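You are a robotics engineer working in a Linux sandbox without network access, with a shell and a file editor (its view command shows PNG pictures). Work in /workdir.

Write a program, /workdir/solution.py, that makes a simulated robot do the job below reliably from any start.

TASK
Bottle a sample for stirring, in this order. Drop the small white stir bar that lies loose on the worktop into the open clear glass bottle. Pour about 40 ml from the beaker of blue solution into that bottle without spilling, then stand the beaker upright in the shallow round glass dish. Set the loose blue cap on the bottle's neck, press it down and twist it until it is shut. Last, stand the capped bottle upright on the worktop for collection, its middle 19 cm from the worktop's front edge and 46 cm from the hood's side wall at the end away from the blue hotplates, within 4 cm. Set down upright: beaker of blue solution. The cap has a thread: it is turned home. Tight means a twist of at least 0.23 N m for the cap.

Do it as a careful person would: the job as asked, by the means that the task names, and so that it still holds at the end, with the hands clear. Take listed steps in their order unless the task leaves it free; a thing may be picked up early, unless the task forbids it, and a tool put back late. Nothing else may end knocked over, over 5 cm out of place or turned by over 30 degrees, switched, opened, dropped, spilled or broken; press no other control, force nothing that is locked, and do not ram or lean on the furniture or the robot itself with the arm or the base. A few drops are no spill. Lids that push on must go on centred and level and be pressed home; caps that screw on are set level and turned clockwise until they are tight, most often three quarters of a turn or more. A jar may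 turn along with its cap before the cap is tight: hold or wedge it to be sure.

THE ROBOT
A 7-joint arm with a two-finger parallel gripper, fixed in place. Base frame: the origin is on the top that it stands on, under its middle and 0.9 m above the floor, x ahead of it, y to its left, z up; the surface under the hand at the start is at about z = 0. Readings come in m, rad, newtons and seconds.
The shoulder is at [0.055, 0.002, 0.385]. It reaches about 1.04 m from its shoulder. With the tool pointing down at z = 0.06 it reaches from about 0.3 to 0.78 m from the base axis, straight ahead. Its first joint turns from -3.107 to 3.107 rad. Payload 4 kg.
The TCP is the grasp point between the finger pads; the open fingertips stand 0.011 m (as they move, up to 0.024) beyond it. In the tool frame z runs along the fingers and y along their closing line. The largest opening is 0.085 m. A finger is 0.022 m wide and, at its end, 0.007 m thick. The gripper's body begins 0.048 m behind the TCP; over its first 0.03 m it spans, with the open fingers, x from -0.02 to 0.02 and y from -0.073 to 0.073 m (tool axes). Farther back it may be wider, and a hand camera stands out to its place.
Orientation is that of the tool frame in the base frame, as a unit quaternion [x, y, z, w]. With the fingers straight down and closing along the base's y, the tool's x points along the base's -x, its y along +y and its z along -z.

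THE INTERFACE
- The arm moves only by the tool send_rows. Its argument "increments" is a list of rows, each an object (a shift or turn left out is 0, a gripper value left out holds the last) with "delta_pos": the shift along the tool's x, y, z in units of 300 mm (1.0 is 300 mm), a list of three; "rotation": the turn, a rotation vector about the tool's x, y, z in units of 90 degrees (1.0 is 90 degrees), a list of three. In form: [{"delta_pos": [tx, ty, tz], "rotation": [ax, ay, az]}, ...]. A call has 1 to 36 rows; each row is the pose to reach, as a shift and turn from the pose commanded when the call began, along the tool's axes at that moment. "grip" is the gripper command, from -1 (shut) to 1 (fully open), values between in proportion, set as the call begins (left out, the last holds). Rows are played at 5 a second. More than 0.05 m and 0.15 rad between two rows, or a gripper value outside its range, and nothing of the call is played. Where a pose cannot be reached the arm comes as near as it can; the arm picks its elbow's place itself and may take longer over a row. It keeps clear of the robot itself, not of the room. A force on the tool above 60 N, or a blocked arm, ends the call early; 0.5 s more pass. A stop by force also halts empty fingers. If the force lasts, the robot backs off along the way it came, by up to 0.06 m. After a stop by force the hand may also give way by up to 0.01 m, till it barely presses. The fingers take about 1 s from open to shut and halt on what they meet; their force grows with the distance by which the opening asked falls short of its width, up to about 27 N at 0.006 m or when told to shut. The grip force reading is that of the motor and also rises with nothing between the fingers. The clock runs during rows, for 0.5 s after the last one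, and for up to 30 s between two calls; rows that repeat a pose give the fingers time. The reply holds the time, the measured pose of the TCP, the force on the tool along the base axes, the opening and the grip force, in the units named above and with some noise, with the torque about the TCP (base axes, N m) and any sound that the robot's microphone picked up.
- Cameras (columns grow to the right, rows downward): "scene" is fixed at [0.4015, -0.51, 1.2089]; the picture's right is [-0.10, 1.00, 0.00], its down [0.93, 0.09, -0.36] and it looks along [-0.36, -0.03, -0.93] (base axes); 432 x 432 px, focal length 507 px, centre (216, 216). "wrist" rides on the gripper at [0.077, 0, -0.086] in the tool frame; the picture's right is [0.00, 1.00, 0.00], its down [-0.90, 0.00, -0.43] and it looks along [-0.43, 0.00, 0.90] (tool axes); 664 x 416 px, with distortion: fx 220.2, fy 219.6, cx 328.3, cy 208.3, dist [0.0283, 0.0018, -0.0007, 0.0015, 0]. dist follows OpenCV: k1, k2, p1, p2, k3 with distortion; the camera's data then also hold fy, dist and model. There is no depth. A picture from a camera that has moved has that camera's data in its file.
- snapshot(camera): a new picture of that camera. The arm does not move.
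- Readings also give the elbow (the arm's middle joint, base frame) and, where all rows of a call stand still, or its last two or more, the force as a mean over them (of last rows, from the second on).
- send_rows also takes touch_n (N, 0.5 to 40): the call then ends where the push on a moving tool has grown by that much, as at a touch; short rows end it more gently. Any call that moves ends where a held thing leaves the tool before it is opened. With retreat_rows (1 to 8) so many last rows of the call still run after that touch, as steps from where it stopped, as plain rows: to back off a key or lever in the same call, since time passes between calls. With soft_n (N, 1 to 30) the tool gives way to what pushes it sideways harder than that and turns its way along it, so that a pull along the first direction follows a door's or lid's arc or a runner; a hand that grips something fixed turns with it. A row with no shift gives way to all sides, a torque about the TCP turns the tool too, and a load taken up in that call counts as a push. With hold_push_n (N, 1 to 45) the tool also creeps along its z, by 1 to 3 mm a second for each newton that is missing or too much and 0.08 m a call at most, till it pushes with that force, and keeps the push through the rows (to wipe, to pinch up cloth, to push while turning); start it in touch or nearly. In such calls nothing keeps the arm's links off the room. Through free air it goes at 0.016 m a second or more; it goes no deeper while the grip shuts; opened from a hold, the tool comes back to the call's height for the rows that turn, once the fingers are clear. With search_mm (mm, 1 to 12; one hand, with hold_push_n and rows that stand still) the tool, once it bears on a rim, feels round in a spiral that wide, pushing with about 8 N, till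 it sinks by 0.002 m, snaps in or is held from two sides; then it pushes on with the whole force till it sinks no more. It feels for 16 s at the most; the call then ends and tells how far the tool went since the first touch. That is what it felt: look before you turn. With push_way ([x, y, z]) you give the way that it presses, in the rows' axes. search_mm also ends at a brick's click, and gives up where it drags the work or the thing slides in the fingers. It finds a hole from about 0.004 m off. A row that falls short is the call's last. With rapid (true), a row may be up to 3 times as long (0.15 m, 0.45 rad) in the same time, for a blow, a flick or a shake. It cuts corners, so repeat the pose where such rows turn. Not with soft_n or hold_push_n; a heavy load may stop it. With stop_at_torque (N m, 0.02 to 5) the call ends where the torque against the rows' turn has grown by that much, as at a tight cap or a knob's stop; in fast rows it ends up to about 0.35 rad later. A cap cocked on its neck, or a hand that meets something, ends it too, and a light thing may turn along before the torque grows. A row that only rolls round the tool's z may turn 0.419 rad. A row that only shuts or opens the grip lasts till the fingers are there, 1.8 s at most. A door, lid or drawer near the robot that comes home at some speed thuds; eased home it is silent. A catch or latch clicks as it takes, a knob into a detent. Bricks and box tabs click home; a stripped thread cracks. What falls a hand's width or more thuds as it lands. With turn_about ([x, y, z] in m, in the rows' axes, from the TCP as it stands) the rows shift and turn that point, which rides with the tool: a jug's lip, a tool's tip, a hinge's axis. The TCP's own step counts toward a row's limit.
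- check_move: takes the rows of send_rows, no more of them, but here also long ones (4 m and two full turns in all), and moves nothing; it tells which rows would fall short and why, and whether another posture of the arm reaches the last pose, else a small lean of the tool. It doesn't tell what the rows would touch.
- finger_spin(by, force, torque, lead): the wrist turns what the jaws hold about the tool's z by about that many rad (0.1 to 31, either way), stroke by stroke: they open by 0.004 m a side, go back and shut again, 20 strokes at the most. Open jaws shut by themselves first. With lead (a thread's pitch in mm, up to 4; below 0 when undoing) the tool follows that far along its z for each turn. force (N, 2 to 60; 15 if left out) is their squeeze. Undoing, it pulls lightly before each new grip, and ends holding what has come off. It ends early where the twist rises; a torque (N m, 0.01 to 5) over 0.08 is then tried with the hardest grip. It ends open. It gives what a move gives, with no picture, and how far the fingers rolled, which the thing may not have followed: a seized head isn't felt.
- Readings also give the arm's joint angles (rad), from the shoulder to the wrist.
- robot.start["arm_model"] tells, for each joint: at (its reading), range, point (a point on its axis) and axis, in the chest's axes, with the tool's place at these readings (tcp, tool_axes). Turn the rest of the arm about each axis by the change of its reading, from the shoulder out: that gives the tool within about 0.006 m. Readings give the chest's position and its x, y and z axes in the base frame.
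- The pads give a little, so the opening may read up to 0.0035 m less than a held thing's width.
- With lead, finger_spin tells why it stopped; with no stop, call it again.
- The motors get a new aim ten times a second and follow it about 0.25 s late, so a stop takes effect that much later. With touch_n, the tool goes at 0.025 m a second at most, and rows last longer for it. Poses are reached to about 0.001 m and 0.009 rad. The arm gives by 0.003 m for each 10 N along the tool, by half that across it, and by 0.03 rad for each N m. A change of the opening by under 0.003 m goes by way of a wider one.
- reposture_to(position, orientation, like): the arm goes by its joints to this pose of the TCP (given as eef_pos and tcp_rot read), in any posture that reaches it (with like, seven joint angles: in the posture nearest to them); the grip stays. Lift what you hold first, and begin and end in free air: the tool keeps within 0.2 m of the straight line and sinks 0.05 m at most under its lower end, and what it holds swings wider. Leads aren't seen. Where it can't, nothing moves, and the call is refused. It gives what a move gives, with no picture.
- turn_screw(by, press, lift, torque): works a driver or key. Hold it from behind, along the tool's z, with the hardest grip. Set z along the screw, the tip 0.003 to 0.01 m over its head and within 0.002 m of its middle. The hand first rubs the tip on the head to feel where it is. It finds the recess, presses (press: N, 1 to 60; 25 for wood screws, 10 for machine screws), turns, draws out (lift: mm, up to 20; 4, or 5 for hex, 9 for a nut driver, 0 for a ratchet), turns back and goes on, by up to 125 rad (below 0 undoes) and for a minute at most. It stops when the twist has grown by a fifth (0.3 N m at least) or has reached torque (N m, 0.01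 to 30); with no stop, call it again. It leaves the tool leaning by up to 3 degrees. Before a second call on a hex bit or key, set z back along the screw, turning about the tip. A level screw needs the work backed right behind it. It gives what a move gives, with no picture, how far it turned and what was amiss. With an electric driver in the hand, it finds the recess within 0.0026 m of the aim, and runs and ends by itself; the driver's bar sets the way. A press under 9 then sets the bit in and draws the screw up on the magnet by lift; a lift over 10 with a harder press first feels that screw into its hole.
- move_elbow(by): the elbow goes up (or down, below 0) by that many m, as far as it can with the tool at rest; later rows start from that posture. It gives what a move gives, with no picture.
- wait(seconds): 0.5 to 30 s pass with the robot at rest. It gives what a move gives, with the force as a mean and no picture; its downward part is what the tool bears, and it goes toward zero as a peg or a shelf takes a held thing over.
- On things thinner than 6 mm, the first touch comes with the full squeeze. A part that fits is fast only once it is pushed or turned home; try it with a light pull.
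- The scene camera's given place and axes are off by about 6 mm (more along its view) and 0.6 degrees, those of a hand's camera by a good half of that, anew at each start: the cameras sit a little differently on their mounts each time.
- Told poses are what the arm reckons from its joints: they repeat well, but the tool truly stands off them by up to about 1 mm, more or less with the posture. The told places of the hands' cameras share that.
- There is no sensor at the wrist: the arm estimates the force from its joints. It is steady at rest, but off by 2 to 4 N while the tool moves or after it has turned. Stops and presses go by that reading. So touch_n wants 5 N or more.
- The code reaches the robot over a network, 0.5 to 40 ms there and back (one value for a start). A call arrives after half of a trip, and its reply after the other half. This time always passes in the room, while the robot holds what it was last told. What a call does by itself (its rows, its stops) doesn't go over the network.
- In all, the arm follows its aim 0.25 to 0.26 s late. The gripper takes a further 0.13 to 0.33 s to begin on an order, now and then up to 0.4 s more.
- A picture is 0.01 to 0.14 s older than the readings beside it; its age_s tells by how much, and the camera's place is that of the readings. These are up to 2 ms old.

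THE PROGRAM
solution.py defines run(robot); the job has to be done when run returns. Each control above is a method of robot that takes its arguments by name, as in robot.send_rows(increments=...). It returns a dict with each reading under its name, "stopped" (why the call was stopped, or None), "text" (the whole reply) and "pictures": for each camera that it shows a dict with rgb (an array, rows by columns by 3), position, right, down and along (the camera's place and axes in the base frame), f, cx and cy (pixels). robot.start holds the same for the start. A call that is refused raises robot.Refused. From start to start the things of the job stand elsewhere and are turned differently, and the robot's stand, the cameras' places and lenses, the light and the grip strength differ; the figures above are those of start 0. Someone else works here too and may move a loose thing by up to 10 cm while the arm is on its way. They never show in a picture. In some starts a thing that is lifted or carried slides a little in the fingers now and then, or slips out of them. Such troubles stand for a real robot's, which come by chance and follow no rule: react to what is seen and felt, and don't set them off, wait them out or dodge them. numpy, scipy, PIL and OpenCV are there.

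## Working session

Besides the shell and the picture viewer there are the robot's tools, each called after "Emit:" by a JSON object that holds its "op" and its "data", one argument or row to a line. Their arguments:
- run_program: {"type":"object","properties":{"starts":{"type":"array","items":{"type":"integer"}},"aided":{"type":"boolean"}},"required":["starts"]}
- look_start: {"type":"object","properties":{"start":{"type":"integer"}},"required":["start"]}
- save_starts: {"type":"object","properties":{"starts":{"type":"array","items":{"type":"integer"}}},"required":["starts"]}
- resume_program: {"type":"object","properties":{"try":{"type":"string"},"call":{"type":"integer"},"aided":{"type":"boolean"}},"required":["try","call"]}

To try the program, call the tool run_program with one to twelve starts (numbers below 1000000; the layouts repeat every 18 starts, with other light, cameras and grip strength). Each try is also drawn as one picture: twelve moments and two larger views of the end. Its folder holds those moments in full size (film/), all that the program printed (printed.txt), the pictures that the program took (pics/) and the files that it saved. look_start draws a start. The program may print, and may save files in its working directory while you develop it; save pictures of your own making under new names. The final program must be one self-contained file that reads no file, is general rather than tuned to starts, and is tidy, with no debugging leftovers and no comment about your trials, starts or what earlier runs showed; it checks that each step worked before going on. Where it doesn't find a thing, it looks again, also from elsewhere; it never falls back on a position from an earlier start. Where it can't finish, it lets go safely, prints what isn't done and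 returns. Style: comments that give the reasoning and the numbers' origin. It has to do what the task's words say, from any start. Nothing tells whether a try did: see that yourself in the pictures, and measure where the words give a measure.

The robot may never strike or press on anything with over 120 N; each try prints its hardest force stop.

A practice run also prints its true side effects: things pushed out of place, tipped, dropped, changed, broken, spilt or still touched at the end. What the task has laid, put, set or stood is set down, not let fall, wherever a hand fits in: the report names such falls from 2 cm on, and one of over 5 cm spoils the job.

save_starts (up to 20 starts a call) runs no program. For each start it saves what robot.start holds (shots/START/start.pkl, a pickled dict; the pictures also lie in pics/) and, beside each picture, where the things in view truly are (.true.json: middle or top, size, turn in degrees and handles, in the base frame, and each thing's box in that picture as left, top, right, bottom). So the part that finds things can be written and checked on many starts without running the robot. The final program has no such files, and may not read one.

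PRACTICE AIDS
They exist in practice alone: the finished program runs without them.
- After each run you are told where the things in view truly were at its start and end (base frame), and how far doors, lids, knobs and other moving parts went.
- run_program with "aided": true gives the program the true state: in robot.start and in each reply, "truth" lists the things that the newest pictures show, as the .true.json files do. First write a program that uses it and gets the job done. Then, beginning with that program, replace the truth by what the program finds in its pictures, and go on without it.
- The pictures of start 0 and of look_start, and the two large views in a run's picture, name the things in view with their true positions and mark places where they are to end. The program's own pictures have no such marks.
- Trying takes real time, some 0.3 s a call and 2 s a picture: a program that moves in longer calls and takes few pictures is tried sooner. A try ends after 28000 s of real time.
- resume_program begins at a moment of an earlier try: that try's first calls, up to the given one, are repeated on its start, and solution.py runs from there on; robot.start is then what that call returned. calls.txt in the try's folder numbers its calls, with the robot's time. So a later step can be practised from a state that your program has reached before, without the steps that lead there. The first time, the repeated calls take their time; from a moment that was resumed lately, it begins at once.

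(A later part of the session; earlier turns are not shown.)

```bash
cd /workdir && cat src/p5_job.py
```

```text
# ---------------------------------------------------------------- the job

DOSE, LEAST_DOSE, TIGHT = 40, 35, 0.23
# The cap is turned by the fingertips on its top (45 mm across), with nearly the most that hold_push_n gives.
TIPS_APART, PUSH = 0.025, 44
AZIMUTHS = rad(np.arange(0, 360, 20))


class Job(Worker):
    def __init__(self, robot):
        super().__init__(robot)
        self.bar_let_go = self.bar_in = self.cap_on = self.cap_tight = False
        self.full, self.poured, self.thread_travel = None, 0.0, 0.0

    def find_things(self, shift):
        """Surveys the worktop, and takes from it how the last step has ended."""
        places, names = self.places, ['beaker', 'dish', 'bottle', 'cap']
        views = self.survey(names + ['bar'] * (not self.bar_in) + ['capped'] * self.cap_on, shift)
        if 'capped' in places:
            names = ['beaker', 'dish', 'capped']
        elif 'bottle' in places and 'cap' in places:
            self.cap_on = False
        # A bar that was let go in the mouth and lies nowhere on the worktop is in the bottle.
        if self.bar_let_go and 'bottle' in places and apart(places.get('bar', places['bottle']), places['bottle']) < 0.035:
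            self.bar_in = True
        names += ['bar'] * (not self.bar_in)
        for name in set(places) - set(names):
            del places[name]
        if missing := [name for name in names if name not in places]:
            raise Trouble('not found: ' + ', '.join(missing))
        if self.goal is None:
            self.measure_room(views)

    # The stir bar

    def bar_grasps(self, _):
        """The fingertips stop 2 mm over the worktop and take the bar by one half, so that the other
        can dip into the mouth. A bar taken a little askew swings into line as they shut."""
        for angle in self.angles['bar'] + np.array([0, np.pi]):
            for skew in (0, -12, 12, -24, 24):
                for lean in (0, -12, 12, -24):
                    azimuth, axes = angle + rad(skew), tool_axes(angle + rad(skew), rad(lean))
                    z = 0.002 + finger_tip(0.01) * np.cos(rad(lean)) + 0.011 * abs(np.sin(rad(lean)))
                    middle = self.places['bar'] + heading(azimuth) * 0.008 * (1 + lean / 24)
                    tool = at(middle - axes[:, 2] * 0.021, z), axes
                    yield self.grasp('bar', tool, azimuth, 0.00015 * abs(skew) + 0.00012 * abs(lean))

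    def bar_over_mouth(self, hold, azimuth):
        """The bar points down into the mouth at 60 degrees, with the fingertips 5 mm over the rim."""
        axes = turn(UP * azimuth) @ turn([0, -rad(60), 0])
        pose = holding_at(hold, self.places['bottle'] + 0.0015 * heading(azimuth) - axes[:, 2] * BAR_RADIUS, axes)
        lowest = (pose[1] @ [-0.011, 0, finger_tip(0.022)])[2]
        return raised(pose, RINGS['bottle'].top + 0.005 - lowest)

    def bar_drops(self, hold):
        for azimuth in AZIMUTHS:
            pose = self.bar_over_mouth(hold, azimuth)
            # Seen from a hand that leans more, the mouth is too flat an ellipse.
            look, over = facing(self.places['bottle'], tool_axes(azimuth, rad(40))), raised(pose, HOVER)
            yield Move([look, over, pose, over], ('bottle',), 0, None, azimuth)

    def drop_bar(self):
        if not self.take('bar', self.bar_grasps, self.bar_drops):
            raise Trouble('there is no clear way to the bar')
        self.bar_let_go = False
        self.carry(raised(self.arm.aim, HOVER))
        move = self.bring('bottle', self.bar_drops)
        pose = self.bar_over_mouth(self.hold, move.azimuth)
        self.carry(raised(pose, HOVER), shifted(pose, UP * 0.02))
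        if self.feel_down(pose, 10) > 0.003 or not self.has_hold():
            raise Trouble('the bar did not reach the mouth')
        self.arm.grip(0.022)
        self.hold = None
        self.carry(raised(pose, HOVER))
        self.arm.grip(0.085)
        self.bar_let_go = True
        self.bar_in = self.bar_shows_in_bottle(move.azimuth)
        if not self.bar_in:
            raise Trouble('the bar does not show in the bottle')

    def bar_shows_in_bottle(self, azimuth):
        """Looks through the glass from beside the neck. Gleams shift from view to view, the bar does not."""
        bottle, views, found = self.places['bottle'], [], []
        for swing, off in ((0, 0.08), (25, 0.1), (-25, 0.1), (0, 0.12), (15, 0.06), (-15, 0.06)):
            over = at(bottle - off * heading(azimuth + rad(swing)), 0.325)
            pose = camera_at(over, tool_axes(azimuth, rad(40)))
            if self.is_clear(pose):
                self.carry(pose)
                views.append(self.look())
                found += [s for s in bar_sightings(views[-1], around(bottle, 0.03), 0.07) if apart(s.centre, bottle) < 0.028]
                if agreeing(found, views, 0.005):
                    return bool(self.sight(views[-1], 'bottle'))
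        return False

    # The beaker

    def leaning_grasp(self, place, azimuth):
        """Leaning 45 degrees toward the spout, the hand is as far from level before the pour as after it."""
        return at(place, 0.045), tool_axes(azimuth, rad(45))

    def pouring_grasps(self, _):
        spout = self.angles['beaker']
        for skew in (0, -15, 15, -30, 30):
            yield self.grasp('beaker', self.leaning_grasp(self.places['beaker'], spout + rad(skew)), spout,
                             0.00015 * abs(skew))

    def upright_grasps(self, _):
        """With the spout clear of the fingers: from straight above, or leaning where that is out of reach."""
        spout = self.angles['beaker']
        for skew in rad([0, 180, -25, 25, 155, 205, -50, 50, 130, 230]):
            for lean in (0, 20, 40):
                tool = at(self.places['beaker'], 0.055 - 0.0002 * lean), tool_axes(spout + skew, rad(lean))
                yield self.grasp('beaker', tool, spout, 0.001 * abs(np.sin(skew)) + 0.00003 * lean)

    def pouring_stands(self):
        """Places and spout directions, near the beaker, that leave the leaning hand room and easy reach."""
        start = self.places['beaker']
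        for place in self.free_places('beaker', np.array([start[0], np.clip(start[1], 0.55, 0.75)]), 14):
            for i, azimuth in enumerate(rad([120, 150, 90, 60, 180, 30])):
                grasp = self.leaning_grasp(place, azimuth)
                if (place[1] > 0.54 and abs(wrap(azimuth - self.angles['beaker'])) > rad(20)
                        and self.room.hand(line(raised(grasp, HOVER), grasp, 0.05), 0.085, ('beaker',)) > 0.015):
                    yield 0.015 * apart(place, start) + 0.0005 * i, place, azimuth

    def turn_beaker(self):
        """Stands the beaker so that it can be taken for pouring."""
        stands = list(self.pouring_stands())

        def turnings(hold):
            return [stand_move(hold, place, 0, azimuth, (), cost) for cost, place, azimuth in stands]

        if not self.take('beaker', self.upright_grasps, turnings):
            raise Trouble('there is no clear way to the beaker')
        self.carry(shifted(self.arm.aim, UP * 0.012))
        plan = self.plan(turnings)
        if not plan:
            raise Trouble('there is no free place to turn the beaker')
        self.move_over(plan[0].poses[1])
        self.lower(plan[0].poses[1])
        self.release()
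        self.seek('beaker')

    def move_over(self, pose):
        """Carries the load over a pose: 12 mm over the worktop where the way is free, else over everything."""
        low = shifted(pose, UP * 0.012)
        if self.arm.aim[0][2] < low[0][2] + 0.01 and self.is_clear(low):
            self.carry(low, step=0.012)
        else:
            self.carry(raised(self.arm.aim, HOVER), raised(pose, HOVER))

    def pouring(self, hold, azimuth, tilt):
        """The tool pose for a tilt of the beaker. The lip stays 3 mm short of the mouth's middle,
        as low over it as the beaker's wall allows."""
        axes = turn(UP * azimuth) @ turn([0, tilt, 0])
        height = 0.136 + np.interp(tilt, rad([0, 30, 40, 50, 70]), [0.11, 0.07, 0.024, 0.014, 0.008])
        return holding_at(hold, at(self.places['bottle'], height) - 0.003 * heading(azimuth) - axes @ LIP, axes)

    def pours(self, hold):
        for azimuth in np.r_[AZIMUTHS, AZIMUTHS + rad(10)]:
            poses = [self.pouring(hold, azimuth, tilt) for tilt in rad([0, 30, 45, 74, 45, 30, 0])]
            yield Move([facing(self.places['bottle'], poses[0][1])] + poses, ('bottle',), 0, hold, azimuth)

    def dish_moves(self, hold):
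        for move in self.standings(hold, self.places['dish'], 0.003, ('dish',)):
            yield move._replace(poses=[facing(self.places['dish'], move.poses[0][1])] + move.poses)

    def follow_rim(self):
        """Corrects the hold by where the beaker's rim shows; returns the picture, the rim's centre and its bulge."""
        view = self.look()
        view.open[:] = 1
        base, axes = compose(self.arm.pose, self.hold.pose)
        rim, bulge = held_rim(view, base + axes[:, 2] * LIP[2], axes)
        if (np.abs(bulge) < 0.0008).mean() < 0.45:
            raise Trouble("the beaker's rim does not show where the hand should hold it")
        self.hold = Hold('beaker', compose(inverse(self.arm.pose), (rim - axes[:, 2] * LIP[2], axes)))
        return view, rim, bulge

    def gauge(self):
        """Lets the solution settle, and measures how the upright beaker sits in the hand; returns the ml in it."""
        for _ in range(3):
            self.robot.wait(seconds=2)
            view, rim, bulge = self.follow_rim()
            if (surface := held_surface(view, rim)) is not None:
                break
        else:
            raise Trouble('the level in the beaker cannot be read')
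        axes = compose(self.arm.pose, self.hold.pose)[1]
        bulge = ndimage.gaussian_filter1d(np.clip(bulge, -0.0005, 0.004), 2, mode='wrap')
        bulge[np.cos(ROUND) < 0.7] = 0
        peak = np.maximum(bulge - 0.5 * bulge.max(), 0)
        if bulge.max() > 0.001:
            axes = axes @ turn(UP * (peak @ wrap(ROUND)) / peak.sum())
        depth = np.linalg.norm(rim - surface)
        # The line from surface to rim gives the beaker's axis to about half a degree.
        tipped = np.cross(axes[:, 2], (rim - surface) / depth)
        if np.linalg.norm(tipped) > rad(0.7):
            axes = turn(tipped) @ axes
        self.hold = Hold('beaker', compose(inverse(self.arm.pose), (rim - axes[:, 2] * LIP[2], axes)))
        return 1e6 * np.pi * BORE ** 2 * (DEPTH - depth)

    def pour_once(self, end):
        """Tilts the beaker over the bottle as far as end; returns the ml that it holds afterwards."""
        azimuth = self.bring('bottle', self.pours, self.dish_moves).azimuth

        def tilt_through(*tilts):
            self.carry(*[self.pouring(self.hold, azimuth, tilt) for tilt in tilts])

        tilt_through(0)
        volume = self.gauge()
        # Well before the solution reaches the lip, mouth and rim are both close under the camera.
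        ready = tilt_that_keeps(volume) - rad(8)
        tilt_through(*np.linspace(0, ready - rad(4), 9)[1:])
        view = self.look()
        mouth = fit_ring(view, self.places['bottle'], RINGS['bottle'], least=0.3)
        if mouth and mouth.score > 0.5 and apart(mouth.centre, self.places['bottle']) < 0.005:
            ray = (mouth.centre - view.camera()[0]) @ view.camera()[1]
            self.places['bottle'] = view.onto(ray[None], UP * RINGS['bottle'].top)[0]
            self.follow_rim()
            tilt_through(ready)
            # A thin stream clings to the spout and dribbles, so the tilt is brisk both ways;
            # 2 s let the solution run down to the lip's level.
            there = np.linspace(ready, end, int(np.ceil((end - ready) / rad(6))) + 1)[1:]
            back = np.linspace(end, ready, int(np.ceil((end - ready) / rad(7.5))) + 1)[1:]
            if self.arm.play([self.pouring(self.hold, azimuth, tilt) for tilt in [*there, *[end] * 10, *back]]):
                tilt_through(ready)
        tilt_through(*np.linspace(ready, 0, 9)[1:])
        return self.gauge()

    def pour(self):
        if not self.take('beaker', self.pouring_grasps, self.pours, self.dish_moves):
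            self.turn_beaker()
            if not self.take('beaker', self.pouring_grasps, self.pours, self.dish_moves):
                raise Trouble('the beaker cannot be taken for pouring')
        self.carry(raised(self.arm.aim, HOVER))
        volume = self.gauge()
        self.full = self.full or volume
        extra = 0.0
        for _ in range(4):
            self.poured = self.full - volume
            if self.poured >= LEAST_DOSE:
                return
            end = tilt_that_keeps(self.full - DOSE) + extra
            before, volume = volume, self.pour_once(end)
            # A short pour tells by how much the beaker lags behind the hand.
            if before - volume > 2:
                extra = np.clip(end - tilt_that_keeps(volume), 0, rad(4))
        raise Trouble(f'only {self.poured:.0f} ml are poured')

    def beaker_in_dish(self):
        return not self.hold and apart(self.places['beaker'], self.places['dish']) < 0.013

    def stand_beaker(self):
        if not self.hold:
            if not self.take('beaker', self.upright_grasps, self.dish_moves):
                raise Trouble('there is no clear way from the beaker to the dish')
            self.carry(raised(self.arm.aim, HOVER))
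        move = self.bring('dish', self.dish_moves)
        self.follow_rim()
        if self.lower(standing(self.hold, self.places['dish'], 0.003, move.azimuth)) > 0.007:
            self.carry(raised(self.arm.aim, HOVER))
            raise Trouble("the beaker bears on something higher than the dish's floor")
        self.release()
        self.undisturbed('beaker')
        self.undisturbed('dish')
        if not self.beaker_in_dish():
            raise Trouble('the beaker does not stand in the dish')

    # The cap

    def cap_grasps(self, _):
        """The pads cover the cap's whole height. Close to the bottle the hand may lean away from it."""
        for azimuth in rad(np.arange(0, 360, 30)):
            for lean in (0, -10, 10):
                axes = tool_axes(azimuth, rad(lean))
                tool = at(self.places['cap'] - axes[:, 2] * 0.012, 0.026 + 0.0001 * abs(lean)), axes
                yield self.grasp('cap', tool, azimuth, 0.0004 * abs(lean))

    def cap_moves(self, hold):
        """Loose on the neck, the cap's lower edge is 0.12 m high."""
        for move in self.standings(hold, self.places['bottle'], 0.12, ('bottle',)):
            yield move._replace(poses=[facing(self.places['bottle'], move.poses[0][1])] + move.poses)

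    def set_cap(self):
        if not self.take('cap', self.cap_grasps, self.cap_moves):
            raise Trouble('there is no clear way to the cap')
        self.carry(raised(self.arm.aim, HOVER))
        move = self.bring('bottle', self.cap_moves)
        pose = standing(self.hold, self.places['bottle'], 0.12, move.azimuth)
        # A cap that has caught on the rim stops 16 mm high.
        if self.lower(pose) > 0.012:
            self.find_neck(pose)
        self.release()
        del self.places['cap']
        self.places['capped'] = at(self.places.pop('bottle'), LOOSE_TOP)
        self.cap_on = True

    def find_neck(self, pose):
        """The cap has under a millimetre of play. Rubbing it round on the rim would only rock the light bottle,
        so it is lifted and tried again at points of a spiral, each of which covers a radius of 0.7 mm."""
        lag = at(pose[0] - self.arm.pose[0], 0)
        for k in range(24):
            spot = shifted(pose, lag + 0.0007 * np.sqrt(k) * heading(2.4 * k))
            self.carry(shifted(self.arm.aim, UP * 0.006), raised(spot, self.arm.aim[0][2] + 0.006))
            self.arm.play(line(self.arm.aim, spot, 0.002), touch_n=6)
            if self.arm.pose[0][2] - pose[0][2] < 0.012:
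                self.feel_down(spot, 6, 0.012)
                return
        raise Trouble('the cap does not go down over the neck')

    def strokes(self, _):
        """Clockwise turns with the fingertips on the cap's top, as long as the arm has room for."""
        position = at(self.places['capped'], self.capped_top + finger_tip(TIPS_APART))
        for span, cost in ((170, 0), (120, 0.004), (80, 0.008)):
            for azimuth in AZIMUTHS:
                poses = [(position, tool_axes(azimuth - rad(span) * k)) for k in (0, 0.6, 0.8, 1)]
                yield self.grasp('capped', poses[0], azimuth, cost)._replace(
                    poses=[raised(poses[0], HOVER), *poses, raised(poses[-1], HOVER)])

    def stroke(self, poses):
        """Presses the cap down and turns it through the poses; returns how far it sank and the twist on the last part."""
        arm = self.arm
        arm.grip(TIPS_APART)
        if abs(self.feel_down(poses[0], 8, 0.008)) > 0.006:
            raise Trouble("the fingertips did not meet the cap's top")
        # The push bends the arm outward, which would drag the bottle; so it is built up in
        # three steps, and after each the hand gives way to the side force by 0.8 mm a newton.
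        eased = np.zeros(3)
        for push in (PUSH / 3, PUSH * 2 / 3, PUSH):
            arm.play([arm.aim] * 8, hold_push_n=push)
            give = 0.0008 * at(arm.force, 0)
            arm.play([shifted(arm.aim, give)] * 3, hold_push_n=push)
            eased += give
        start, twists = arm.pose[0], []
        for _, axes in poses[1:]:
            if stopped := arm.play(line(arm.aim, (arm.aim[0], axes)), hold_push_n=PUSH):
                raise Trouble(f'the turn was stopped: {stopped}')
            twists.append(arm.reply['torque'][2])
        end = arm.pose[0]
        # Back the way it was loaded. As the fingers spring back, the robot may take that for a lost load and stop.
        arm.go(end - eased + UP * 0.0009 * PUSH, step=0.008)
        arm.aim = arm.pose
        arm.go(at(end, HOVER))
        self.places['capped'] = at(end, self.capped_top)
        # The torque reading has an offset that changes with the posture; the free hand tells it.
        return start[2] - end[2], np.mean(twists) - arm.reply['torque'][2]

    def tighten(self):
        """One hand cannot hold the bottle too, so the push does: the worktop's friction takes about 0.009 N m
        for each newton, 0.4 N m in all. Gripped from the side, the cap would slide through the pads at half that
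        push. The cap is tight when the thread has drawn it down and two strokes in a row end against that friction."""
        twists = [0.0]
        for _ in range(14):
            move = self.approach('capped', self.strokes)
            if not move:
                raise Trouble('there is no room to turn the cap')
            sunk, twist = self.stroke(move.poses[1:-1])
            self.thread_travel += sunk
            self.capped_top = np.clip(LOOSE_TOP - self.thread_travel, HOME_TOP, LOOSE_TOP)
            twists.append(twist)
            if min(twists[-2:]) > 0.15 and max(twists[-2:]) > TIGHT + 0.02 and self.thread_travel > 0.002:
                self.cap_tight = True
                return
        raise Trouble('the cap does not come tight')

    # The bottle

    def deliveries(self, hold):
        """The place asked for; if something stands close by, one up to 25 mm off it."""
        for off, angle in [(0, 0)] + [(0.025, angle) for angle in rad(np.arange(0, 360, 60))]:
            place = self.goal + off * heading(angle)
            for move in self.standings(hold, place, 0, cost=0.3 * off):
                yield move._replace(poses=[shifted(move.poses[1], UP * 0.012), move.poses[1], move.poses[2]])

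    def bottle_grasps(self, _):
        """By the cap, with the fingertips level with its lower edge, 15 mm over the bottle's shoulder."""
        for azimuth in rad(np.arange(0, 360, 30)):
            move = self.grasp('capped', (at(self.places['capped'], 0.144), tool_axes(azimuth)), azimuth, 0)
            yield move._replace(poses=move.poses[:2] + [shifted(move.poses[1], UP * 0.012)])

    def bottle_delivered(self):
        return 'capped' in self.places and apart(self.places['capped'], self.goal) < 0.03

    def deliver(self):
        if not self.take('capped', self.bottle_grasps, self.deliveries):
            raise Trouble('there is no clear way for the bottle')
        self.carry(shifted(self.arm.aim, UP * 0.012))
        plan = self.plan(self.deliveries)
        if not plan:
            raise Trouble('there is no clear way for the bottle')
        self.move_over(plan[0].poses[1])
        self.lower(plan[0].poses[1])
        self.release()
        self.undisturbed('capped')
        if not self.bottle_delivered():
            raise Trouble('the bottle does not stand at its place')

    def steps(self):
        """What is left to do, in order."""
        known = all(name in self.places for name in ('beaker', 'dish'))
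        steps = [(self.bar_in, 'drop the stir bar into the bottle', self.drop_bar),
                 (self.poured >= LEAST_DOSE, f'pour {DOSE} ml into the bottle', self.pour),
                 (known and self.beaker_in_dish(), 'stand the beaker in the dish', self.stand_beaker),
                 (self.cap_on, 'set the cap on the bottle', self.set_cap),
                 (self.cap_tight, 'tighten the cap', self.tighten),
                 (self.bottle_delivered(), 'stand the bottle at its place', self.deliver)]
        return [(text, step) for done, text, step in steps if not done]


def run(robot):
    job = Job(robot)
    try:
        for attempt in range(12):
            try:
                job.find_things(0.03 * heading(2.4 * attempt) * (attempt > 0))
                while steps := job.steps():
                    print(f'Next: {steps[0][0]}.')
                    steps[0][1]()
                break
            except Trouble as trouble:
                print(f'Trouble: {trouble}.')
                job.empty_hand()
    except (Trouble, robot.Refused) as trouble:
        print(f'Stopped: {trouble}.')
    left = [text for text, _ in job.steps()]
    print('Not done: ' + '; '.join(left) + '.' if left else f'Done, with {job.poured:.0f} ml poured.')
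```

```bash
cd /workdir && cat dev/log.py dev/dbg.py dev/ed.py dev/exp_wait.py dev/vm.py dev/off.py
```

```text
# ---- development logging
import pickle as _pk, time as _tm, traceback as _tb
_NAMES={'bottle':'sample bottle','beaker':'beaker of blue solution','dish':'glass dish','cap':'cap','bar':'long stir bar','capped':'cap'}
_SKIP=('clock','eef_pos','tcp_rot','contact_force','torque','finger_gap','finger_force','elbow','chest position','chest axes',"joints allow a turn about the tool's z of",'joint angles','mean force','truth')
_L=open('log.txt','w'); _S={'n':0,'truth':{},'t0':_tm.time()}
def _log(*a): print(*a,file=_L,flush=True)
_print=print
def print(*a,**k):
    _print(*a,**k)
    if 'file' not in k: _log('>>',*a)
_read=Arm.read
def _r(self,reply):
    _read(self,reply); _S['clock']=reply['clock']
    ex=[l[:200] for l in reply['text'].split('\n') if l.split(':')[0] not in _SKIP and l.strip()]
    R=self.pose[1]
    _log('  %.1f'%reply['clock'],np.round(self.pose[0],4).tolist(),'az%.0f l%.0f'%(np.degrees(azimuth_of(R[:,0])),np.degrees(np.arcsin(R[2,0]))),'gap',reply['finger_gap'],'ff',reply['finger_force'],'F',np.round(self.force,1).tolist(),'Tz',reply['torque'][2],*ex)
    return reply
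Arm.read=_r
def _look(self):
    o=self.robot.snapshot(camera='wrist'); _S['n']+=1
    _S['truth']={t['name']:t for t in o.get('truth',[])}
    args=(o['pictures']['wrist'],self.frame,self.mount,self.arm.pose,self.arm.gap,load_of(self.hold))
    _pk.dump((args,dict(self.places),tuple(self.hold) if self.hold else None,_S['truth']),open('v%03d.pkl'%_S['n'],'wb'))
    e=[]
    for k,p in self.places.items():
        t=_S['truth'].get(_NAMES[k])
        if t: e.append('%s%s'%(k,np.round(1000*(p-self.frame@t['centre'])[:2]).astype(int).tolist()))
    if self.hold and _NAMES[self.hold.name] in _S['truth']:
        t=_S['truth'][_NAMES[self.hold.name]]; b,R=compose(self.arm.pose,self.hold.pose); c=b+R[:,2]*{'bar':0.005,'cap':0.013,'beaker':0.038,'capped':0.129}[self.hold.name]
        e.append('HELD %s yaw %s/%.0f tilt %s/%.0f'%(np.round(1000*(c-self.frame@t['centre']),1).tolist(),t['yaw'],np.degrees(azimuth_of(self.frame@R[:,0])),t['tilt'],np.degrees(np.arccos(R[2,2]))))
    c,b=_S['truth'].get('cap'),_S['truth'].get('sample bottle')
    if c and b and c['centre'][2]>0.1: e.append('REL %d z %s'%((b['yaw']-c['yaw'])%360,c['centre'][2]))
    _log('LOOK',_S['n'],*e)
    return View(*args)
Worker.look=_look
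def _wrap(cls,name,show=lambda r:''):
    f=getattr(cls,name)
    def g(self,*a,**k):
        t=_tm.process_time(); _log('CALL',name,[x for x in a if isinstance(x,(str,float,int))])
        r=f(self,*a,**k); _log('END',name,show(r),'%.1fs'%(_tm.process_time()-t)); return r
    setattr(cls,name,g)
for _n in ('seek','approach','bring','release','empty_hand'): _wrap(Worker,_n)
for _n in ('undisturbed','feel_down'): _wrap(Worker,_n,lambda r:r)
_wrap(Worker,'sight',lambda r:r and (np.round(r.centre,4).tolist(),round(r.score,2)))
_wrap(Worker,'plan',lambda r:r and 'cost %.4f'%r[0].cost)
_wrap(Job,'gauge',lambda r:round(r,1))
_wrap(Job,'stroke',lambda r:'sunk %.2f twist %.2f'%(1000*r[0],r[1]))
_ft=Job.find_things
def _f(self,*a):
    try: _ft(self,*a)
    finally: _log('FOUND',{k:np.round(v[:2],4).tolist() for k,v in self.places.items()},{k:round(np.degrees(v)) for k,v in self.angles.items()},'mount',np.round(self.mount*1000,1).tolist(),'goal',self.goal)
Job.find_things=_f
_run=run
def run(robot):
    try: _run(robot)
    except Exception: _log(_tb.format_exc()); raise
    _print('clock',_S['clock'],'looks',_S['n'],'real %.0f cpu %.0f'%(_tm.time()-_S['t0'],_tm.process_time()))

import os, sys, pickle, time
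def find(o, name):
    for t in o.get('truth', []):
        if t['name'] == name: return t
SKIP=('clock','eef_pos','tcp_rot','contact_force','torque','finger_gap','finger_force','elbow','chest position','chest axes',"joints allow a turn about the tool's z of",'joint angles')
def st(a, tag):
    o=a.reply
    print(tag, o['clock'], np.round(a.pose[0],4), 'F', o['contact_force'], 'T', o['torque'], 'gap', o['finger_gap'], o['finger_force'], 'q', np.round(a.q,2), [l for l in o['text'].split('\n') if l.split(':')[0] not in SKIP])
def setup(robot):
    s = np.sign(robot.start['eef_pos'][1]); F = np.diag([s, s, 1.0])
    room = Room(F); return Arm(robot, F, room), room, F
def best_posture(a, pose, rows):
    q = a.kin.postures(pose); m, _ = a.rate(q, [pose]+rows)
    w = np.array([a.joint_way(a.q, x) for x in q])
    sc = np.minimum(np.minimum(m, w+0.01), 0.035) - 0.002*np.abs(q-a.q).sum(1)
    i = np.argmax(sc); print('posture', np.round(q[i],2), m[i], w[i], m.max()); assert m[i]>0.01 and w[i]>0; return q[i]
def resume(robot, n):
    st0=pickle.load(open('/workdir/shots/%d/start.pkl'%n,'rb')); now=robot.start
    robot.start=dict(st0, **{k:v for k,v in now.items() if k not in('arm_model','chest axes','chest position')})
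    s=np.sign(st0['eef_pos'][1]); F=np.diag([s,s,1.0]); room=Room(F); return Arm(robot,F,room), room, F
def snap(a, tag):
    o = a.robot.snapshot(camera='wrist'); a.last=o; pickle.dump((tag, o, a.reply), open('s_%s.pkl'%tag,'wb')); return o
def tr(a, *names):
    print('    ', [(t['name'][:6], t['centre'], t.get('yaw'), t.get('tilt')) for t in a.last.get('truth',[]) if t['name'] in names])
def sub(path, a, b):
    s=open(path).read(); assert s.count(a)==1,(path,a[:80],s.count(a)); open(path,'w').write(s.replace(a,b))
def between(path, a, b, new):
    s=open(path).read(); assert s.count(a)==1,(path,a,s.count(a)); i=s.index(a); j=s.index(b,i+1) if b else len(s); open(path,'w').write(s[:i]+new+s[j:])
p0,p1,p2,p3,p4,p5=['/workdir/src/'+n for n in ('p0_head.py','p1_kin.py','p2_view.py','p3_find.py','p4_hand.py','p5_job.py')]
def run(robot):
    a, room, F = resume(robot, 5)
    R=tool_axes(0,rad(60))
    a.go(np.array([-0.16,0.602,0.215]))
    a.go(np.array([-0.14,0.602,0.2]),R)
    a.go(np.array([-0.075,0.602,0.06]),R)
    for k in range(24):
        o=robot.snapshot(camera='wrist'); r=robot.wait(seconds=0.5); print(*[(t['centre'][:2],t['yaw'],t['tilt']) for t in o['truth'] if t['name']=='long stir bar'],end=' ')
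# usage: vm.py cols scale crop|- run:n,n,n ...
exec(open('/workdir/dev/off.py').read())
cols,sc,crop=int(sys.argv[1]),float(sys.argv[2]),sys.argv[3]; ims=[]
for a in sys.argv[4:]:
    run,ns=a.split(':')
    for n in map(int,ns.split(',')):
        im=bgr(lv(run,n)[0].rgb)
        if crop!='-': x0,y0,x1,y1=map(int,crop.split(',')); im=im[y0:y1,x0:x1]
        im=cv2.resize(im,None,fx=sc,fy=sc,interpolation=cv2.INTER_CUBIC if sc>1 else cv2.INTER_AREA); cv2.putText(im,f'{run[:14]} {n}',(3,14),0,0.45,(0,0,255),1); ims.append(im)
while len(ims)%cols: ims.append(ims[0]*0)
cv2.imwrite('/workdir/view/a.png',np.vstack([np.hstack(ims[i:i+cols]) for i in range(0,len(ims),cols)]))
import sys,pickle,glob,time,json,os,types
import numpy as np, cv2
np.set_printoptions(precision=4,suppress=True,linewidth=160)
src=''.join(open(f).read() for f in sorted(glob.glob('/workdir/src/p*.py')))
exec(compile(src,'solution_all','exec'))
def mkview(o,rep,F,mount):
    tool=(F@np.array(rep['eef_pos']),F@Rotation.from_quat(rep['tcp_rot']).as_matrix())
    return View(o['pictures']['wrist'],F,mount,tool,rep['finger_gap'])
def load(path):
    start,out=pickle.load(open(path,'rb'));s=np.sign(start['eef_pos'][1]);F=np.diag([s,s,1.0]);mount=np.zeros(6)
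    T={}
    for o in [start]+[o for o,r in out]:
        for t in o.get('truth',[]):
            if 'centre' in t: T[t['name']]=dict(t,centre=F@np.array(t['centre']),yaw=t.get('yaw',0)+(180 if s<0 else 0))
    return [mkview(o,r,F,mount) for o,r in out],T,F,mount
def bgr(x): return np.clip(x[...,::-1]-8,0,255).astype(np.uint8)
def lv(run,n):
    args,places,hold,truth=pickle.load(open(f'/workdir/runs/{run}/v{n:03d}.pkl','rb')); return View(*args),places,(Hold(*hold) if hold else None),truth
```

Emit:
{"op": "run_program", "data": {
  "starts": [1,10,11,12,14,15,16,23],
  "aided": true
}}

```text
start 1: the program ran to its end; ended at 386 s after 209 calls; force stops 0; side effects: none; picture: runs/027_start1/film.png
truly, at the start (base frame, m): long stir bar middle [-0.082, 0.492, 0.005], turned -10.0 degrees; sample bottle middle [-0.009, 0.526, 0.068], turned -105.0 degrees; beaker of blue solution middle [0.111, 0.511, 0.038], turned -162.0 degrees; glass dish middle [0.031, 0.893, 0.007], turned -13.0 degrees; hood worktop front top [0.015, 0.41, 0.0], turned -90.0 degrees; measuring cylinder middle [0.47, 0.27, 0.125], turned -90.0 degrees; test tube middle [0.458, 0.408, 0.079], turned 107.0 degrees; test tube middle [0.488, 0.378, 0.079], turned 144.0 degrees; test tube middle [0.458, 0.468, 0.079], turned 119.0 degrees; test tube middle [0.49, 0.438, 0.079], turned 108.0 degrees; conical flask middle [0.21, 0.38, 0.073], turned -90.0 degrees; test tube middle [0.454, 0.499, 0.079], turned 158.0 degrees; small funnel middle [0.33, 0.38, 0.048], turned -90.0 degrees; lab beaker middle [0.21, 0.26, 0.048], turned -50.0 degrees; test tube middle [0.49, 0.499, 0.079], turned 120.0 degrees; test tube middle [0.454, 0.529, 0.079], turned 158.0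 degrees
truly, at the end (base frame, m): sample bottle middle [0.022, 0.605, 0.068], turned 5.0 degrees; beaker of blue solution middle [0.031, 0.894, 0.042], turned -61.0 degrees; glass dish middle [0.031, 0.893, 0.007], turned -13.0 degrees; hood worktop front top [0.015, 0.41, 0.0], turned -90.0 degrees; cap middle [0.022, 0.605, 0.129], turned -52.0 degrees; teaspoon middle [0.18, 0.75, 0.007], turned -85.0 degrees; conical flask middle [0.21, 0.38, 0.073], turned -90.0 degrees; digital scale tare button middle [0.174, 0.865, 0.019], slid to -0.0 (shut 0.0, open 0.002); sponge middle [0.325, 0.635, 0.016]; salt jar middle [0.31, 0.775, 0.047], turned -90.0 degrees; cork ring middle [0.335, 0.52, 0.015], turned -90.0 degrees; small funnel middle [0.33, 0.38, 0.048], turned -90.0 degrees; lab beaker middle [0.21, 0.26, 0.048], turned -50.0 degrees; bottle cap middle [0.45, 0.615, 0.127], turned -104.0 degrees; digital scale middle [0.26, 0.92, 0.009], turned -90.0 degrees
truly, parts that move: water valve turns from 0 (shut) to 180 (open) degrees: 0 at the start, 0 to 0 on the way, 0 at the end; digital scale tare button slides from 0 (shut) to 2 (open) mm: -0 at the start, -0 to -0 on the way, -0 at the end; hood fan switch turns from -11 (shut) to 11 (open) degrees: 11 at the start, 11 to 11 on the way, 11 at the end; hood light switch turns from -11 (shut) to 11 (open) degrees: 11 at the start, 11 to 11 on the way, 11 at the end; dial turns from 0 (shut) to 355 (open) degrees: 0 at the start, 0 to 0 on the way, 0 at the end; nitrogen valve turns from 0 (shut) to 180 (open) degrees: 0 at the start, 0 to 0 on the way, 0 at the end
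Next: drop the stir bar into the bottle.
Next: pour 40 ml into the bottle.
Next: stand the beaker in the dish.
Next: set the cap on the bottle.
Next: tighten the cap.
Next: stand the bottle at its place.
Done, with 43 ml poured.
clock 386.3 looks 48 real 921 cpu 51

start 10: the program ran to its end; ended at 539 s after 286 calls; force stops 0; side effects: none; picture: runs/027_start10/film.png
truly, at the start (base frame, m): long stir bar middle [-0.025, 0.327, 0.005], turned 109.0 degrees; sample bottle middle [-0.013, 0.495, 0.068], turned -111.0 degrees; beaker of blue solution middle [0.129, 0.615, 0.038], turned -22.0 degrees; glass dish middle [0.078, 0.809, 0.007], turned -161.0 degrees; hood worktop front top [0.015, 0.41, 0.0], turned -90.0 degrees; conical flask middle [0.21, 0.38, 0.073], turned -90.0 degrees; cap middle [0.01, 0.62, 0.013], turned -90.0 degrees
truly, at the end (base frame, m): sample bottle middle [0.021, 0.602, 0.068], turned -1.0 degrees; beaker of blue solution middle [0.078, 0.809, 0.042], turned -90.0 degrees; glass dish middle [0.078, 0.809, 0.007], turned -161.0 degrees; hood worktop front top [0.015, 0.41, 0.0], turned -90.0 degrees; cap middle [0.021, 0.602, 0.129], turned -22.0 degrees; teaspoon middle [0.18, 0.75, 0.007], turned -85.0 degrees; conical flask middle [0.21, 0.38, 0.073], turned -90.0 degrees; jar lid middle [0.31, 0.775, 0.09], turned -90.0 degrees; digital scale tare button middle [0.174, 0.865, 0.019], slid to -0.0 (shut 0.0, open 0.002); small funnel middle [0.33, 0.38, 0.048], turned -90.0 degrees; lab beaker middle [0.21, 0.26, 0.048], turned -50.0 degrees; digital scale middle [0.26, 0.92, 0.009], turned -90.0 degrees
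truly, parts that move: water valve turns from 0 (shut) to 180 (open) degrees: 0 at the start, 0 to 0 on the way, 0 at the end; digital scale tare button slides from 0 (shut) to 2 (open) mm: -0 at the start, -0 to -0 on the way, -0 at the end; hood fan switch turns from -11 (shut) to 11 (open) degrees: 11 at the start, 11 to 11 on the way, 11 at the end; hood light switch turns from -11 (shut) to 11 (open) degrees: 11 at the start, 11 to 11 on the way, 11 at the end; dial turns from 0 (shut) to 355 (open) degrees: 0 at the start, 0 to 0 on the way, 0 at the end; nitrogen valve turns from 0 (shut) to 180 (open) degrees: 0 at the start, 0 to 0 on the way, 0 at the end
Next: drop the stir bar into the bottle.
Next: pour 40 ml into the bottle.
Trouble: there is no clear way to the bottle with the beaker.
Next: pour 40 ml into the bottle.
Trouble: there is no clear way to the bottle with the beaker.
Next: pour 40 ml into the bottle.
Next: stand the beaker in the dish.
Next: set the cap on the bottle.
Next: tighten the cap.
Next: stand the bottle at its place.
Done, with 42 ml poured.
clock 539.4 looks 73 real 1341 cpu 88

start 11: the program ran to its end; ended at 390 s after 187 calls; force stops 0; side effects: none; picture: runs/027_start11/film.png
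truly, at the start (base frame, m): long stir bar middle [0.08, -0.426, 0.005], turned 13.0 degrees; sample bottle middle [-0.007, -0.512, 0.068], turned -163.0 degrees; beaker of blue solution middle [0.079, -0.707, 0.038], turned -174.0 degrees; glass dish middle [-0.036, -0.869, 0.007], turned 95.0 degrees; hood worktop front top [-0.015, -0.41, 0.0], turned 90.0 degrees
truly, at the end (base frame, m): sample bottle middle [-0.022, -0.603, 0.068], turned -52.0 degrees; beaker of blue solution middle [-0.035, -0.869, 0.042], turned 120.0 degrees; glass dish middle [-0.036, -0.869, 0.007], turned 95.0 degrees; hood worktop front top [-0.015, -0.41, 0.0], turned 90.0 degrees; cap middle [-0.022, -0.603, 0.129], turned 129.0 degrees; teaspoon middle [-0.18, -0.75, 0.007], turned 95.0 degrees; conical flask middle [-0.21, -0.38, 0.073], turned 90.0 degrees; jar lid middle [-0.31, -0.775, 0.09], turned 90.0 degrees; digital scale tare button middle [-0.174, -0.865, 0.019], slid to -0.0 (shut 0.0, open 0.002); cork ring middle [-0.335, -0.52, 0.015], turned 90.0 degrees; small funnel middle [-0.33, -0.38, 0.048], turned 90.0 degrees; lab beaker middle [-0.21, -0.26, 0.048], turned 130.0 degrees; digital scale middle [-0.26, -0.92, 0.009], turned 90.0 degrees
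truly, parts that move: water valve turns from 0 (shut) to 180 (open) degrees: 0 at the start, 0 to 0 on the way, 0 at the end; digital scale tare button slides from 0 (shut) to 2 (open) mm: -0 at the start, -0 to -0 on the way, -0 at the end; hood fan switch turns from -11 (shut) to 11 (open) degrees: 11 at the start, 11 to 11 on the way, 11 at the end; hood light switch turns from -11 (shut) to 11 (open) degrees: 11 at the start, 11 to 11 on the way, 11 at the end; dial turns from 0 (shut) to 355 (open) degrees: 0 at the start, 0 to 0 on the way, 0 at the end; nitrogen valve turns from 0 (shut) to 180 (open) degrees: 0 at the start, 0 to 0 on the way, 0 at the end
Next: drop the stir bar into the bottle.
Next: pour 40 ml into the bottle.
Next: stand the beaker in the dish.
Next: set the cap on the bottle.
Next: tighten the cap.
Next: stand the bottle at its place.
Done, with 42 ml poured.
clock 390.3 looks 43 real 855 cpu 40

start 12: the program ran to its end; ended at 395 s after 204 calls; force stops 0; side effects: none; picture: runs/027_start12/film.png
truly, at the start (base frame, m): long stir bar middle [0.091, -0.365, 0.005], turned 3.0 degrees; sample bottle middle [0.013, -0.538, 0.068], turned 111.0 degrees; beaker of blue solution middle [0.076, -0.695, 0.038], turned -34.0 degrees; glass dish middle [0.073, -0.817, 0.009], turned 50.0 degrees; hood worktop front top [-0.015, -0.41, 0.0], turned 90.0 degrees; conical flask middle [-0.21, -0.38, 0.073], turned 90.0 degrees; lab beaker middle [-0.21, -0.26, 0.048], turned 130.0 degrees
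truly, at the end (base frame, m): sample bottle middle [-0.021, -0.604, 0.068], turned 44.0 degrees; beaker of blue solution middle [0.073, -0.817, 0.043], turned 56.0 degrees; glass dish middle [0.072, -0.817, 0.008], turned 50.0 degrees; hood worktop front top [-0.015, -0.41, 0.0], turned 90.0 degrees; cap middle [-0.021, -0.604, 0.129], turned -64.0 degrees; teaspoon middle [-0.18, -0.75, 0.007], turned 95.0 degrees; conical flask middle [-0.21, -0.38, 0.073], turned 90.0 degrees; digital scale tare button middle [-0.174, -0.865, 0.019], slid to -0.0 (shut 0.0, open 0.002); sponge middle [-0.325, -0.635, 0.016]; salt jar middle [-0.31, -0.775, 0.047], turned 90.0 degrees; cork ring middle [-0.335, -0.52, 0.015], turned 90.0 degrees; small funnel middle [-0.33, -0.38, 0.048], turned 90.0 degrees; lab beaker middle [-0.21, -0.26, 0.048], turned 130.0 degrees; digital scale middle [-0.26, -0.92, 0.009], turned 90.0 degrees
truly, parts that move: water valve turns from 0 (shut) to 180 (open) degrees: 0 at the start, 0 to 0 on the way, 0 at the end; digital scale tare button slides from 0 (shut) to 2 (open) mm: -0 at the start, -0 to -0 on the way, -0 at the end; dial turns from 0 (shut) to 355 (open) degrees: 0 at the start, 0 to 0 on the way, 0 at the end; nitrogen valve turns from 0 (shut) to 180 (open) degrees: 0 at the start, 0 to 0 on the way, 0 at the end; hood fan switch turns from -11 (shut) to 11 (open) degrees: 11 at the start, 11 to 11 on the way, 11 at the end; hood light switch turns from -11 (shut) to 11 (open) degrees: 11 at the start, 11 to 11 on the way, 11 at the end
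Next: drop the stir bar into the bottle.
Next: pour 40 ml into the bottle.
Next: stand the beaker in the dish.
Next: set the cap on the bottle.
Next: tighten the cap.
Next: stand the bottle at its place.
Done, with 41 ml poured.
clock 394.7 looks 46 real 812 cpu 44

start 14: the program ran to its end; ended at 800 s after 354 calls; force stops 0; side effects: none; picture: runs/027_start14/film.png
truly, at the start (base frame, m): long stir bar middle [0.13, 0.56, 0.005], turned -8.0 degrees; sample bottle middle [0.024, 0.49, 0.068], turned 95.0 degrees; beaker of blue solution middle [-0.042, 0.732, 0.038], turned 70.0 degrees; glass dish middle [0.034, 0.901, 0.007], turned -47.0 degrees; hood worktop front top [0.015, 0.41, 0.0], turned -90.0 degrees
truly, at the end (base frame, m): sample bottle middle [0.02, 0.602, 0.068], turned 115.0 degrees; beaker of blue solution middle [0.033, 0.901, 0.042], turned -90.0 degrees; glass dish middle [0.034, 0.901, 0.007], turned -47.0 degrees; hood worktop front top [0.015, 0.41, 0.0], turned -90.0 degrees; cap middle [0.02, 0.602, 0.129], turned -142.0 degrees; teaspoon middle [0.18, 0.75, 0.007], turned -85.0 degrees; conical flask middle [0.21, 0.38, 0.073], turned -90.0 degrees; digital scale tare button middle [0.174, 0.865, 0.019], slid to -0.0 (shut 0.0, open 0.002); sponge middle [0.325, 0.635, 0.016]; cork ring middle [0.335, 0.52, 0.015], turned -90.0 degrees; small funnel middle [0.33, 0.38, 0.048], turned -90.0 degrees; lab beaker middle [0.21, 0.26, 0.048], turned -50.0 degrees; bottle cap middle [0.45, 0.615, 0.127], turned -104.0 degrees; digital scale middle [0.26, 0.92, 0.009], turned -90.0 degrees
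truly, parts that move: water valve turns from 0 (shut) to 180 (open) degrees: 0 at the start, 0 to 0 on the way, 0 at the end; digital scale tare button slides from 0 (shut) to 2 (open) mm: -0 at the start, -0 to -0 on the way, -0 at the end; hood fan switch turns from -11 (shut) to 11 (open) degrees: 11 at the start, 11 to 11 on the way, 11 at the end; hood light switch turns from -11 (shut) to 11 (open) degrees: 11 at the start, 11 to 11 on the way, 11 at the end; dial turns from 0 (shut) to 355 (open) degrees: 0 at the start, 0 to 0 on the way, 0 at the end
Next: drop the stir bar into the bottle.
Next: pour 40 ml into the bottle.
Next: stand the beaker in the dish.
Next: set the cap on the bottle.
solution.py:1619: RuntimeWarning: invalid value encountered in arccos
  e.append('HELD %s yaw %s/%.0f tilt %s/%.0f'%(np.round(1000*(c-self.frame@t['centre']),1).tolist(),t['yaw'],np.degrees(azimuth_of(self.frame@R[:,0])),t['tilt'],np.degrees(np.arccos(R[2,2]))))
Next: tighten the cap.
Trouble: the turn was stopped: stopped in row 5: the held thing left the tool; the commanded pose is now the measured one.
Next: tighten the cap.
Trouble: there is no room to turn the cap.
Next: tighten the cap.
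Trouble: there is no room to turn the cap.
Next: tighten the cap.
Next: stand the bottle at its place.
Done, with 40 ml poured.
clock 799.9 looks 90 real 1651 cpu 187

start 15: the program ran to its end; ended at 356 s after 188 calls; force stops 0; side effects: none; picture: runs/027_start15/film.png
truly, at the start (base frame, m): sample bottle middle [0.011, -0.524, 0.068], turned -166.0 degrees; beaker of blue solution middle [0.086, -0.653, 0.039], turned 54.0 degrees; glass dish middle [0.061, -0.772, 0.007], turned -37.0 degrees
truly, at the end (base frame, m): sample bottle middle [-0.021, -0.608, 0.068], turned -55.0 degrees; beaker of blue solution middle [0.062, -0.772, 0.042], turned 60.0 degrees; glass dish middle [0.061, -0.772, 0.007], turned -37.0 degrees; hood worktop front top [-0.015, -0.41, 0.0], turned 90.0 degrees; cap middle [-0.021, -0.608, 0.129], turned 129.0 degrees; teaspoon middle [-0.18, -0.75, 0.007], turned 95.0 degrees; conical flask middle [-0.21, -0.38, 0.073], turned 90.0 degrees; digital scale tare button middle [-0.174, -0.865, 0.019], slid to -0.0 (shut 0.0, open 0.002); lab beaker middle [-0.21, -0.26, 0.048], turned 130.0 degrees; digital scale middle [-0.26, -0.92, 0.009], turned 90.0 degrees
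truly, parts that move: water valve turns from 0 (shut) to 180 (open) degrees: 0 at the start, 0 to 0 on the way, 0 at the end; digital scale tare button slides from 0 (shut) to 2 (open) mm: -0 at the start, -0 to -0 on the way, -0 at the end; hood fan switch turns from -11 (shut) to 11 (open) degrees: 11 at the start, 11 to 11 on the way, 11 at the end; hood light switch turns from -11 (shut) to 11 (open) degrees: 11 at the start, 11 to 11 on the way, 11 at the end; dial turns from 0 (shut) to 355 (open) degrees: 0 at the start, 0 to 0 on the way, 0 at the end
Next: drop the stir bar into the bottle.
Next: pour 40 ml into the bottle.
Next: stand the beaker in the dish.
Next: set the cap on the bottle.
Next: tighten the cap.
Next: stand the bottle at its place.
Done, with 39 ml poured.
clock 356.2 looks 44 real 820 cpu 35

start 16: the program ran to its end; ended at 491 s after 252 calls; force stops 0; side effects: none; picture: runs/027_start16/film.png
truly, at the start (base frame, m): long stir bar middle [0.041, 0.433, 0.005], turned -88.0 degrees; sample bottle middle [0.017, 0.561, 0.068], turned -170.0 degrees; beaker of blue solution middle [0.134, 0.595, 0.038], turned -40.0 degrees; glass dish middle [-0.002, 0.838, 0.007], turned 29.0 degrees; hood worktop front top [0.015, 0.46, 0.0], turned -90.0 degrees; conical flask middle [0.21, 0.43, 0.073], turned -90.0 degrees; lab beaker middle [0.21, 0.31, 0.048], turned -50.0 degrees; small funnel middle [0.33, 0.43, 0.048], turned -90.0 degrees; test tube middle [0.458, 0.458, 0.079], turned 107.0 degrees; beaker of water middle [0.21, 0.2, 0.048], turned -90.0 degrees; test tube middle [0.458, 0.518, 0.079], turned 119.0 degrees; measuring cylinder middle [0.47, 0.32, 0.125], turned -90.0 degrees; test tube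 middle [0.454, 0.549, 0.079], turned 158.0 degrees; cork ring middle [0.335, 0.57, 0.015], turned -90.0 degrees; test tube middle [0.488, 0.428, 0.079], turned 144.0 degrees; test tube middle [0.454, 0.579, 0.079], turned 158.0 degrees
truly, at the end (base frame, m): sample bottle middle [0.022, 0.654, 0.068], turned -58.0 degrees; beaker of blue solution middle [-0.001, 0.84, 0.042], turned -60.0 degrees; glass dish middle [-0.002, 0.838, 0.007], turned 29.0 degrees; hood worktop front top [0.015, 0.46, 0.0], turned -90.0 degrees; cap middle [0.022, 0.654, 0.129], turned -50.0 degrees; teaspoon middle [0.18, 0.8, 0.007], turned -85.0 degrees; conical flask middle [0.21, 0.43, 0.073], turned -90.0 degrees; jar lid middle [0.31, 0.825, 0.09], turned -90.0 degrees; digital scale tare button middle [0.174, 0.915, 0.019], slid to -0.0 (shut 0.0, open 0.002); sponge middle [0.325, 0.685, 0.016]; salt jar middle [0.31, 0.825, 0.047], turned -90.0 degrees; cork ring middle [0.335, 0.57, 0.015], turned -90.0 degrees; small funnel middle [0.33, 0.43, 0.048], turned -90.0 degrees; lab beaker middle [0.21, 0.31, 0.048], turned -50.0 degrees; bottle cap middle [0.45, 0.665, 0.127], turned -104.0 degrees; digital scale middle [0.26, 0.97, 0.009], turned -90.0 degrees
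truly, parts that move: water valve turns from 0 (shut) to 180 (open) degrees: 0 at the start, 0 to 0 on the way, 0 at the end; digital scale tare button slides from 0 (shut) to 2 (open) mm: -0 at the start, -0 to -0 on the way, -0 at the end; hood fan switch turns from -11 (shut) to 11 (open) degrees: 11 at the start, 11 to 11 on the way, 11 at the end; nitrogen valve turns from 0 (shut) to 180 (open) degrees: 0 at the start, 0 to 0 on the way, 0 at the end; hood light switch turns from -11 (shut) to 11 (open) degrees: 11 at the start, 11 to 11 on the way, 11 at the end; dial turns from 0 (shut) to 355 (open) degrees: 0 at the start, 0 to 0 on the way, 0 at the end
Next: drop the stir bar into the bottle.
Next: pour 40 ml into the bottle.
Next: stand the beaker in the dish.
Trouble: the beaker bears on something higher than the dish's floor.
Next: stand the beaker in the dish.
Next: set the cap on the bottle.
Next: tighten the cap.
Next: stand the bottle at its place.
Done, with 43 ml poured.
clock 490.9 looks 60 real 1248 cpu 70

start 23: the program ran to its end; ended at 339 s after 178 calls; force stops 0; side effects: none; picture: runs/027_start23/film.png
truly, at the start (base frame, m): long stir bar middle [0.039, -0.286, 0.005], turned -37.0 degrees; sample bottle middle [0.009, -0.49, 0.068], turned 158.0 degrees; beaker of blue solution middle [-0.097, -0.801, 0.038], turned 88.0 degrees; glass dish middle [0.03, -0.797, 0.007], turned 43.0 degrees; hood worktop front top [-0.015, -0.41, 0.0], turned 90.0 degrees
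truly, at the end (base frame, m): sample bottle middle [-0.021, -0.603, 0.068], turned 80.0 degrees; beaker of blue solution middle [0.029, -0.798, 0.042], turned 26.0 degrees; glass dish middle [0.03, -0.797, 0.007], turned 43.0 degrees; hood worktop front top [-0.015, -0.41, 0.0], turned 90.0 degrees; cap middle [-0.021, -0.603, 0.129], turned -61.0 degrees; teaspoon middle [-0.18, -0.75, 0.007], turned 95.0 degrees; conical flask middle [-0.21, -0.38, 0.073], turned 90.0 degrees; jar lid middle [-0.31, -0.775, 0.09], turned 90.0 degrees; digital scale tare button middle [-0.174, -0.865, 0.019], slid to -0.0 (shut 0.0, open 0.002); sponge middle [-0.325, -0.635, 0.016]; salt jar middle [-0.31, -0.775, 0.047], turned 90.0 degrees; cork ring middle [-0.335, -0.52, 0.015], turned 90.0 degrees; small funnel middle [-0.33, -0.38, 0.048], turned 90.0 degrees; lab beaker middle [-0.21, -0.26, 0.048], turned 130.0 degrees; digital scale middle [-0.26, -0.92, 0.009], turned 90.0 degrees
truly, parts that move: water valve turns from 0 (shut) to 180 (open) degrees: 0 at the start, 0 to 0 on the way, 0 at the end; digital scale tare button slides from 0 (shut) to 2 (open) mm: -0 at the start, -0 to -0 on the way, -0 at the end; hood fan switch turns from -11 (shut) to 11 (open) degrees: 11 at the start, 11 to 11 on the way, 11 at the end; hood light switch turns from -11 (shut) to 11 (open) degrees: 11 at the start, 11 to 11 on the way, 11 at the end; dial turns from 0 (shut) to 355 (open) degrees: 0 at the start, 0 to 0 on the way, 0 at the end; nitrogen valve turns from 0 (shut) to 180 (open) degrees: 0 at the start, 0 to 0 on the way, 0 at the end
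Next: drop the stir bar into the bottle.
Next: pour 40 ml into the bottle.
Next: stand the beaker in the dish.
Next: set the cap on the bottle.
Next: tighten the cap.
Next: stand the bottle at its place.
Done, with 40 ml poured.
clock 339.2 looks 42 real 762 cpu 36
```

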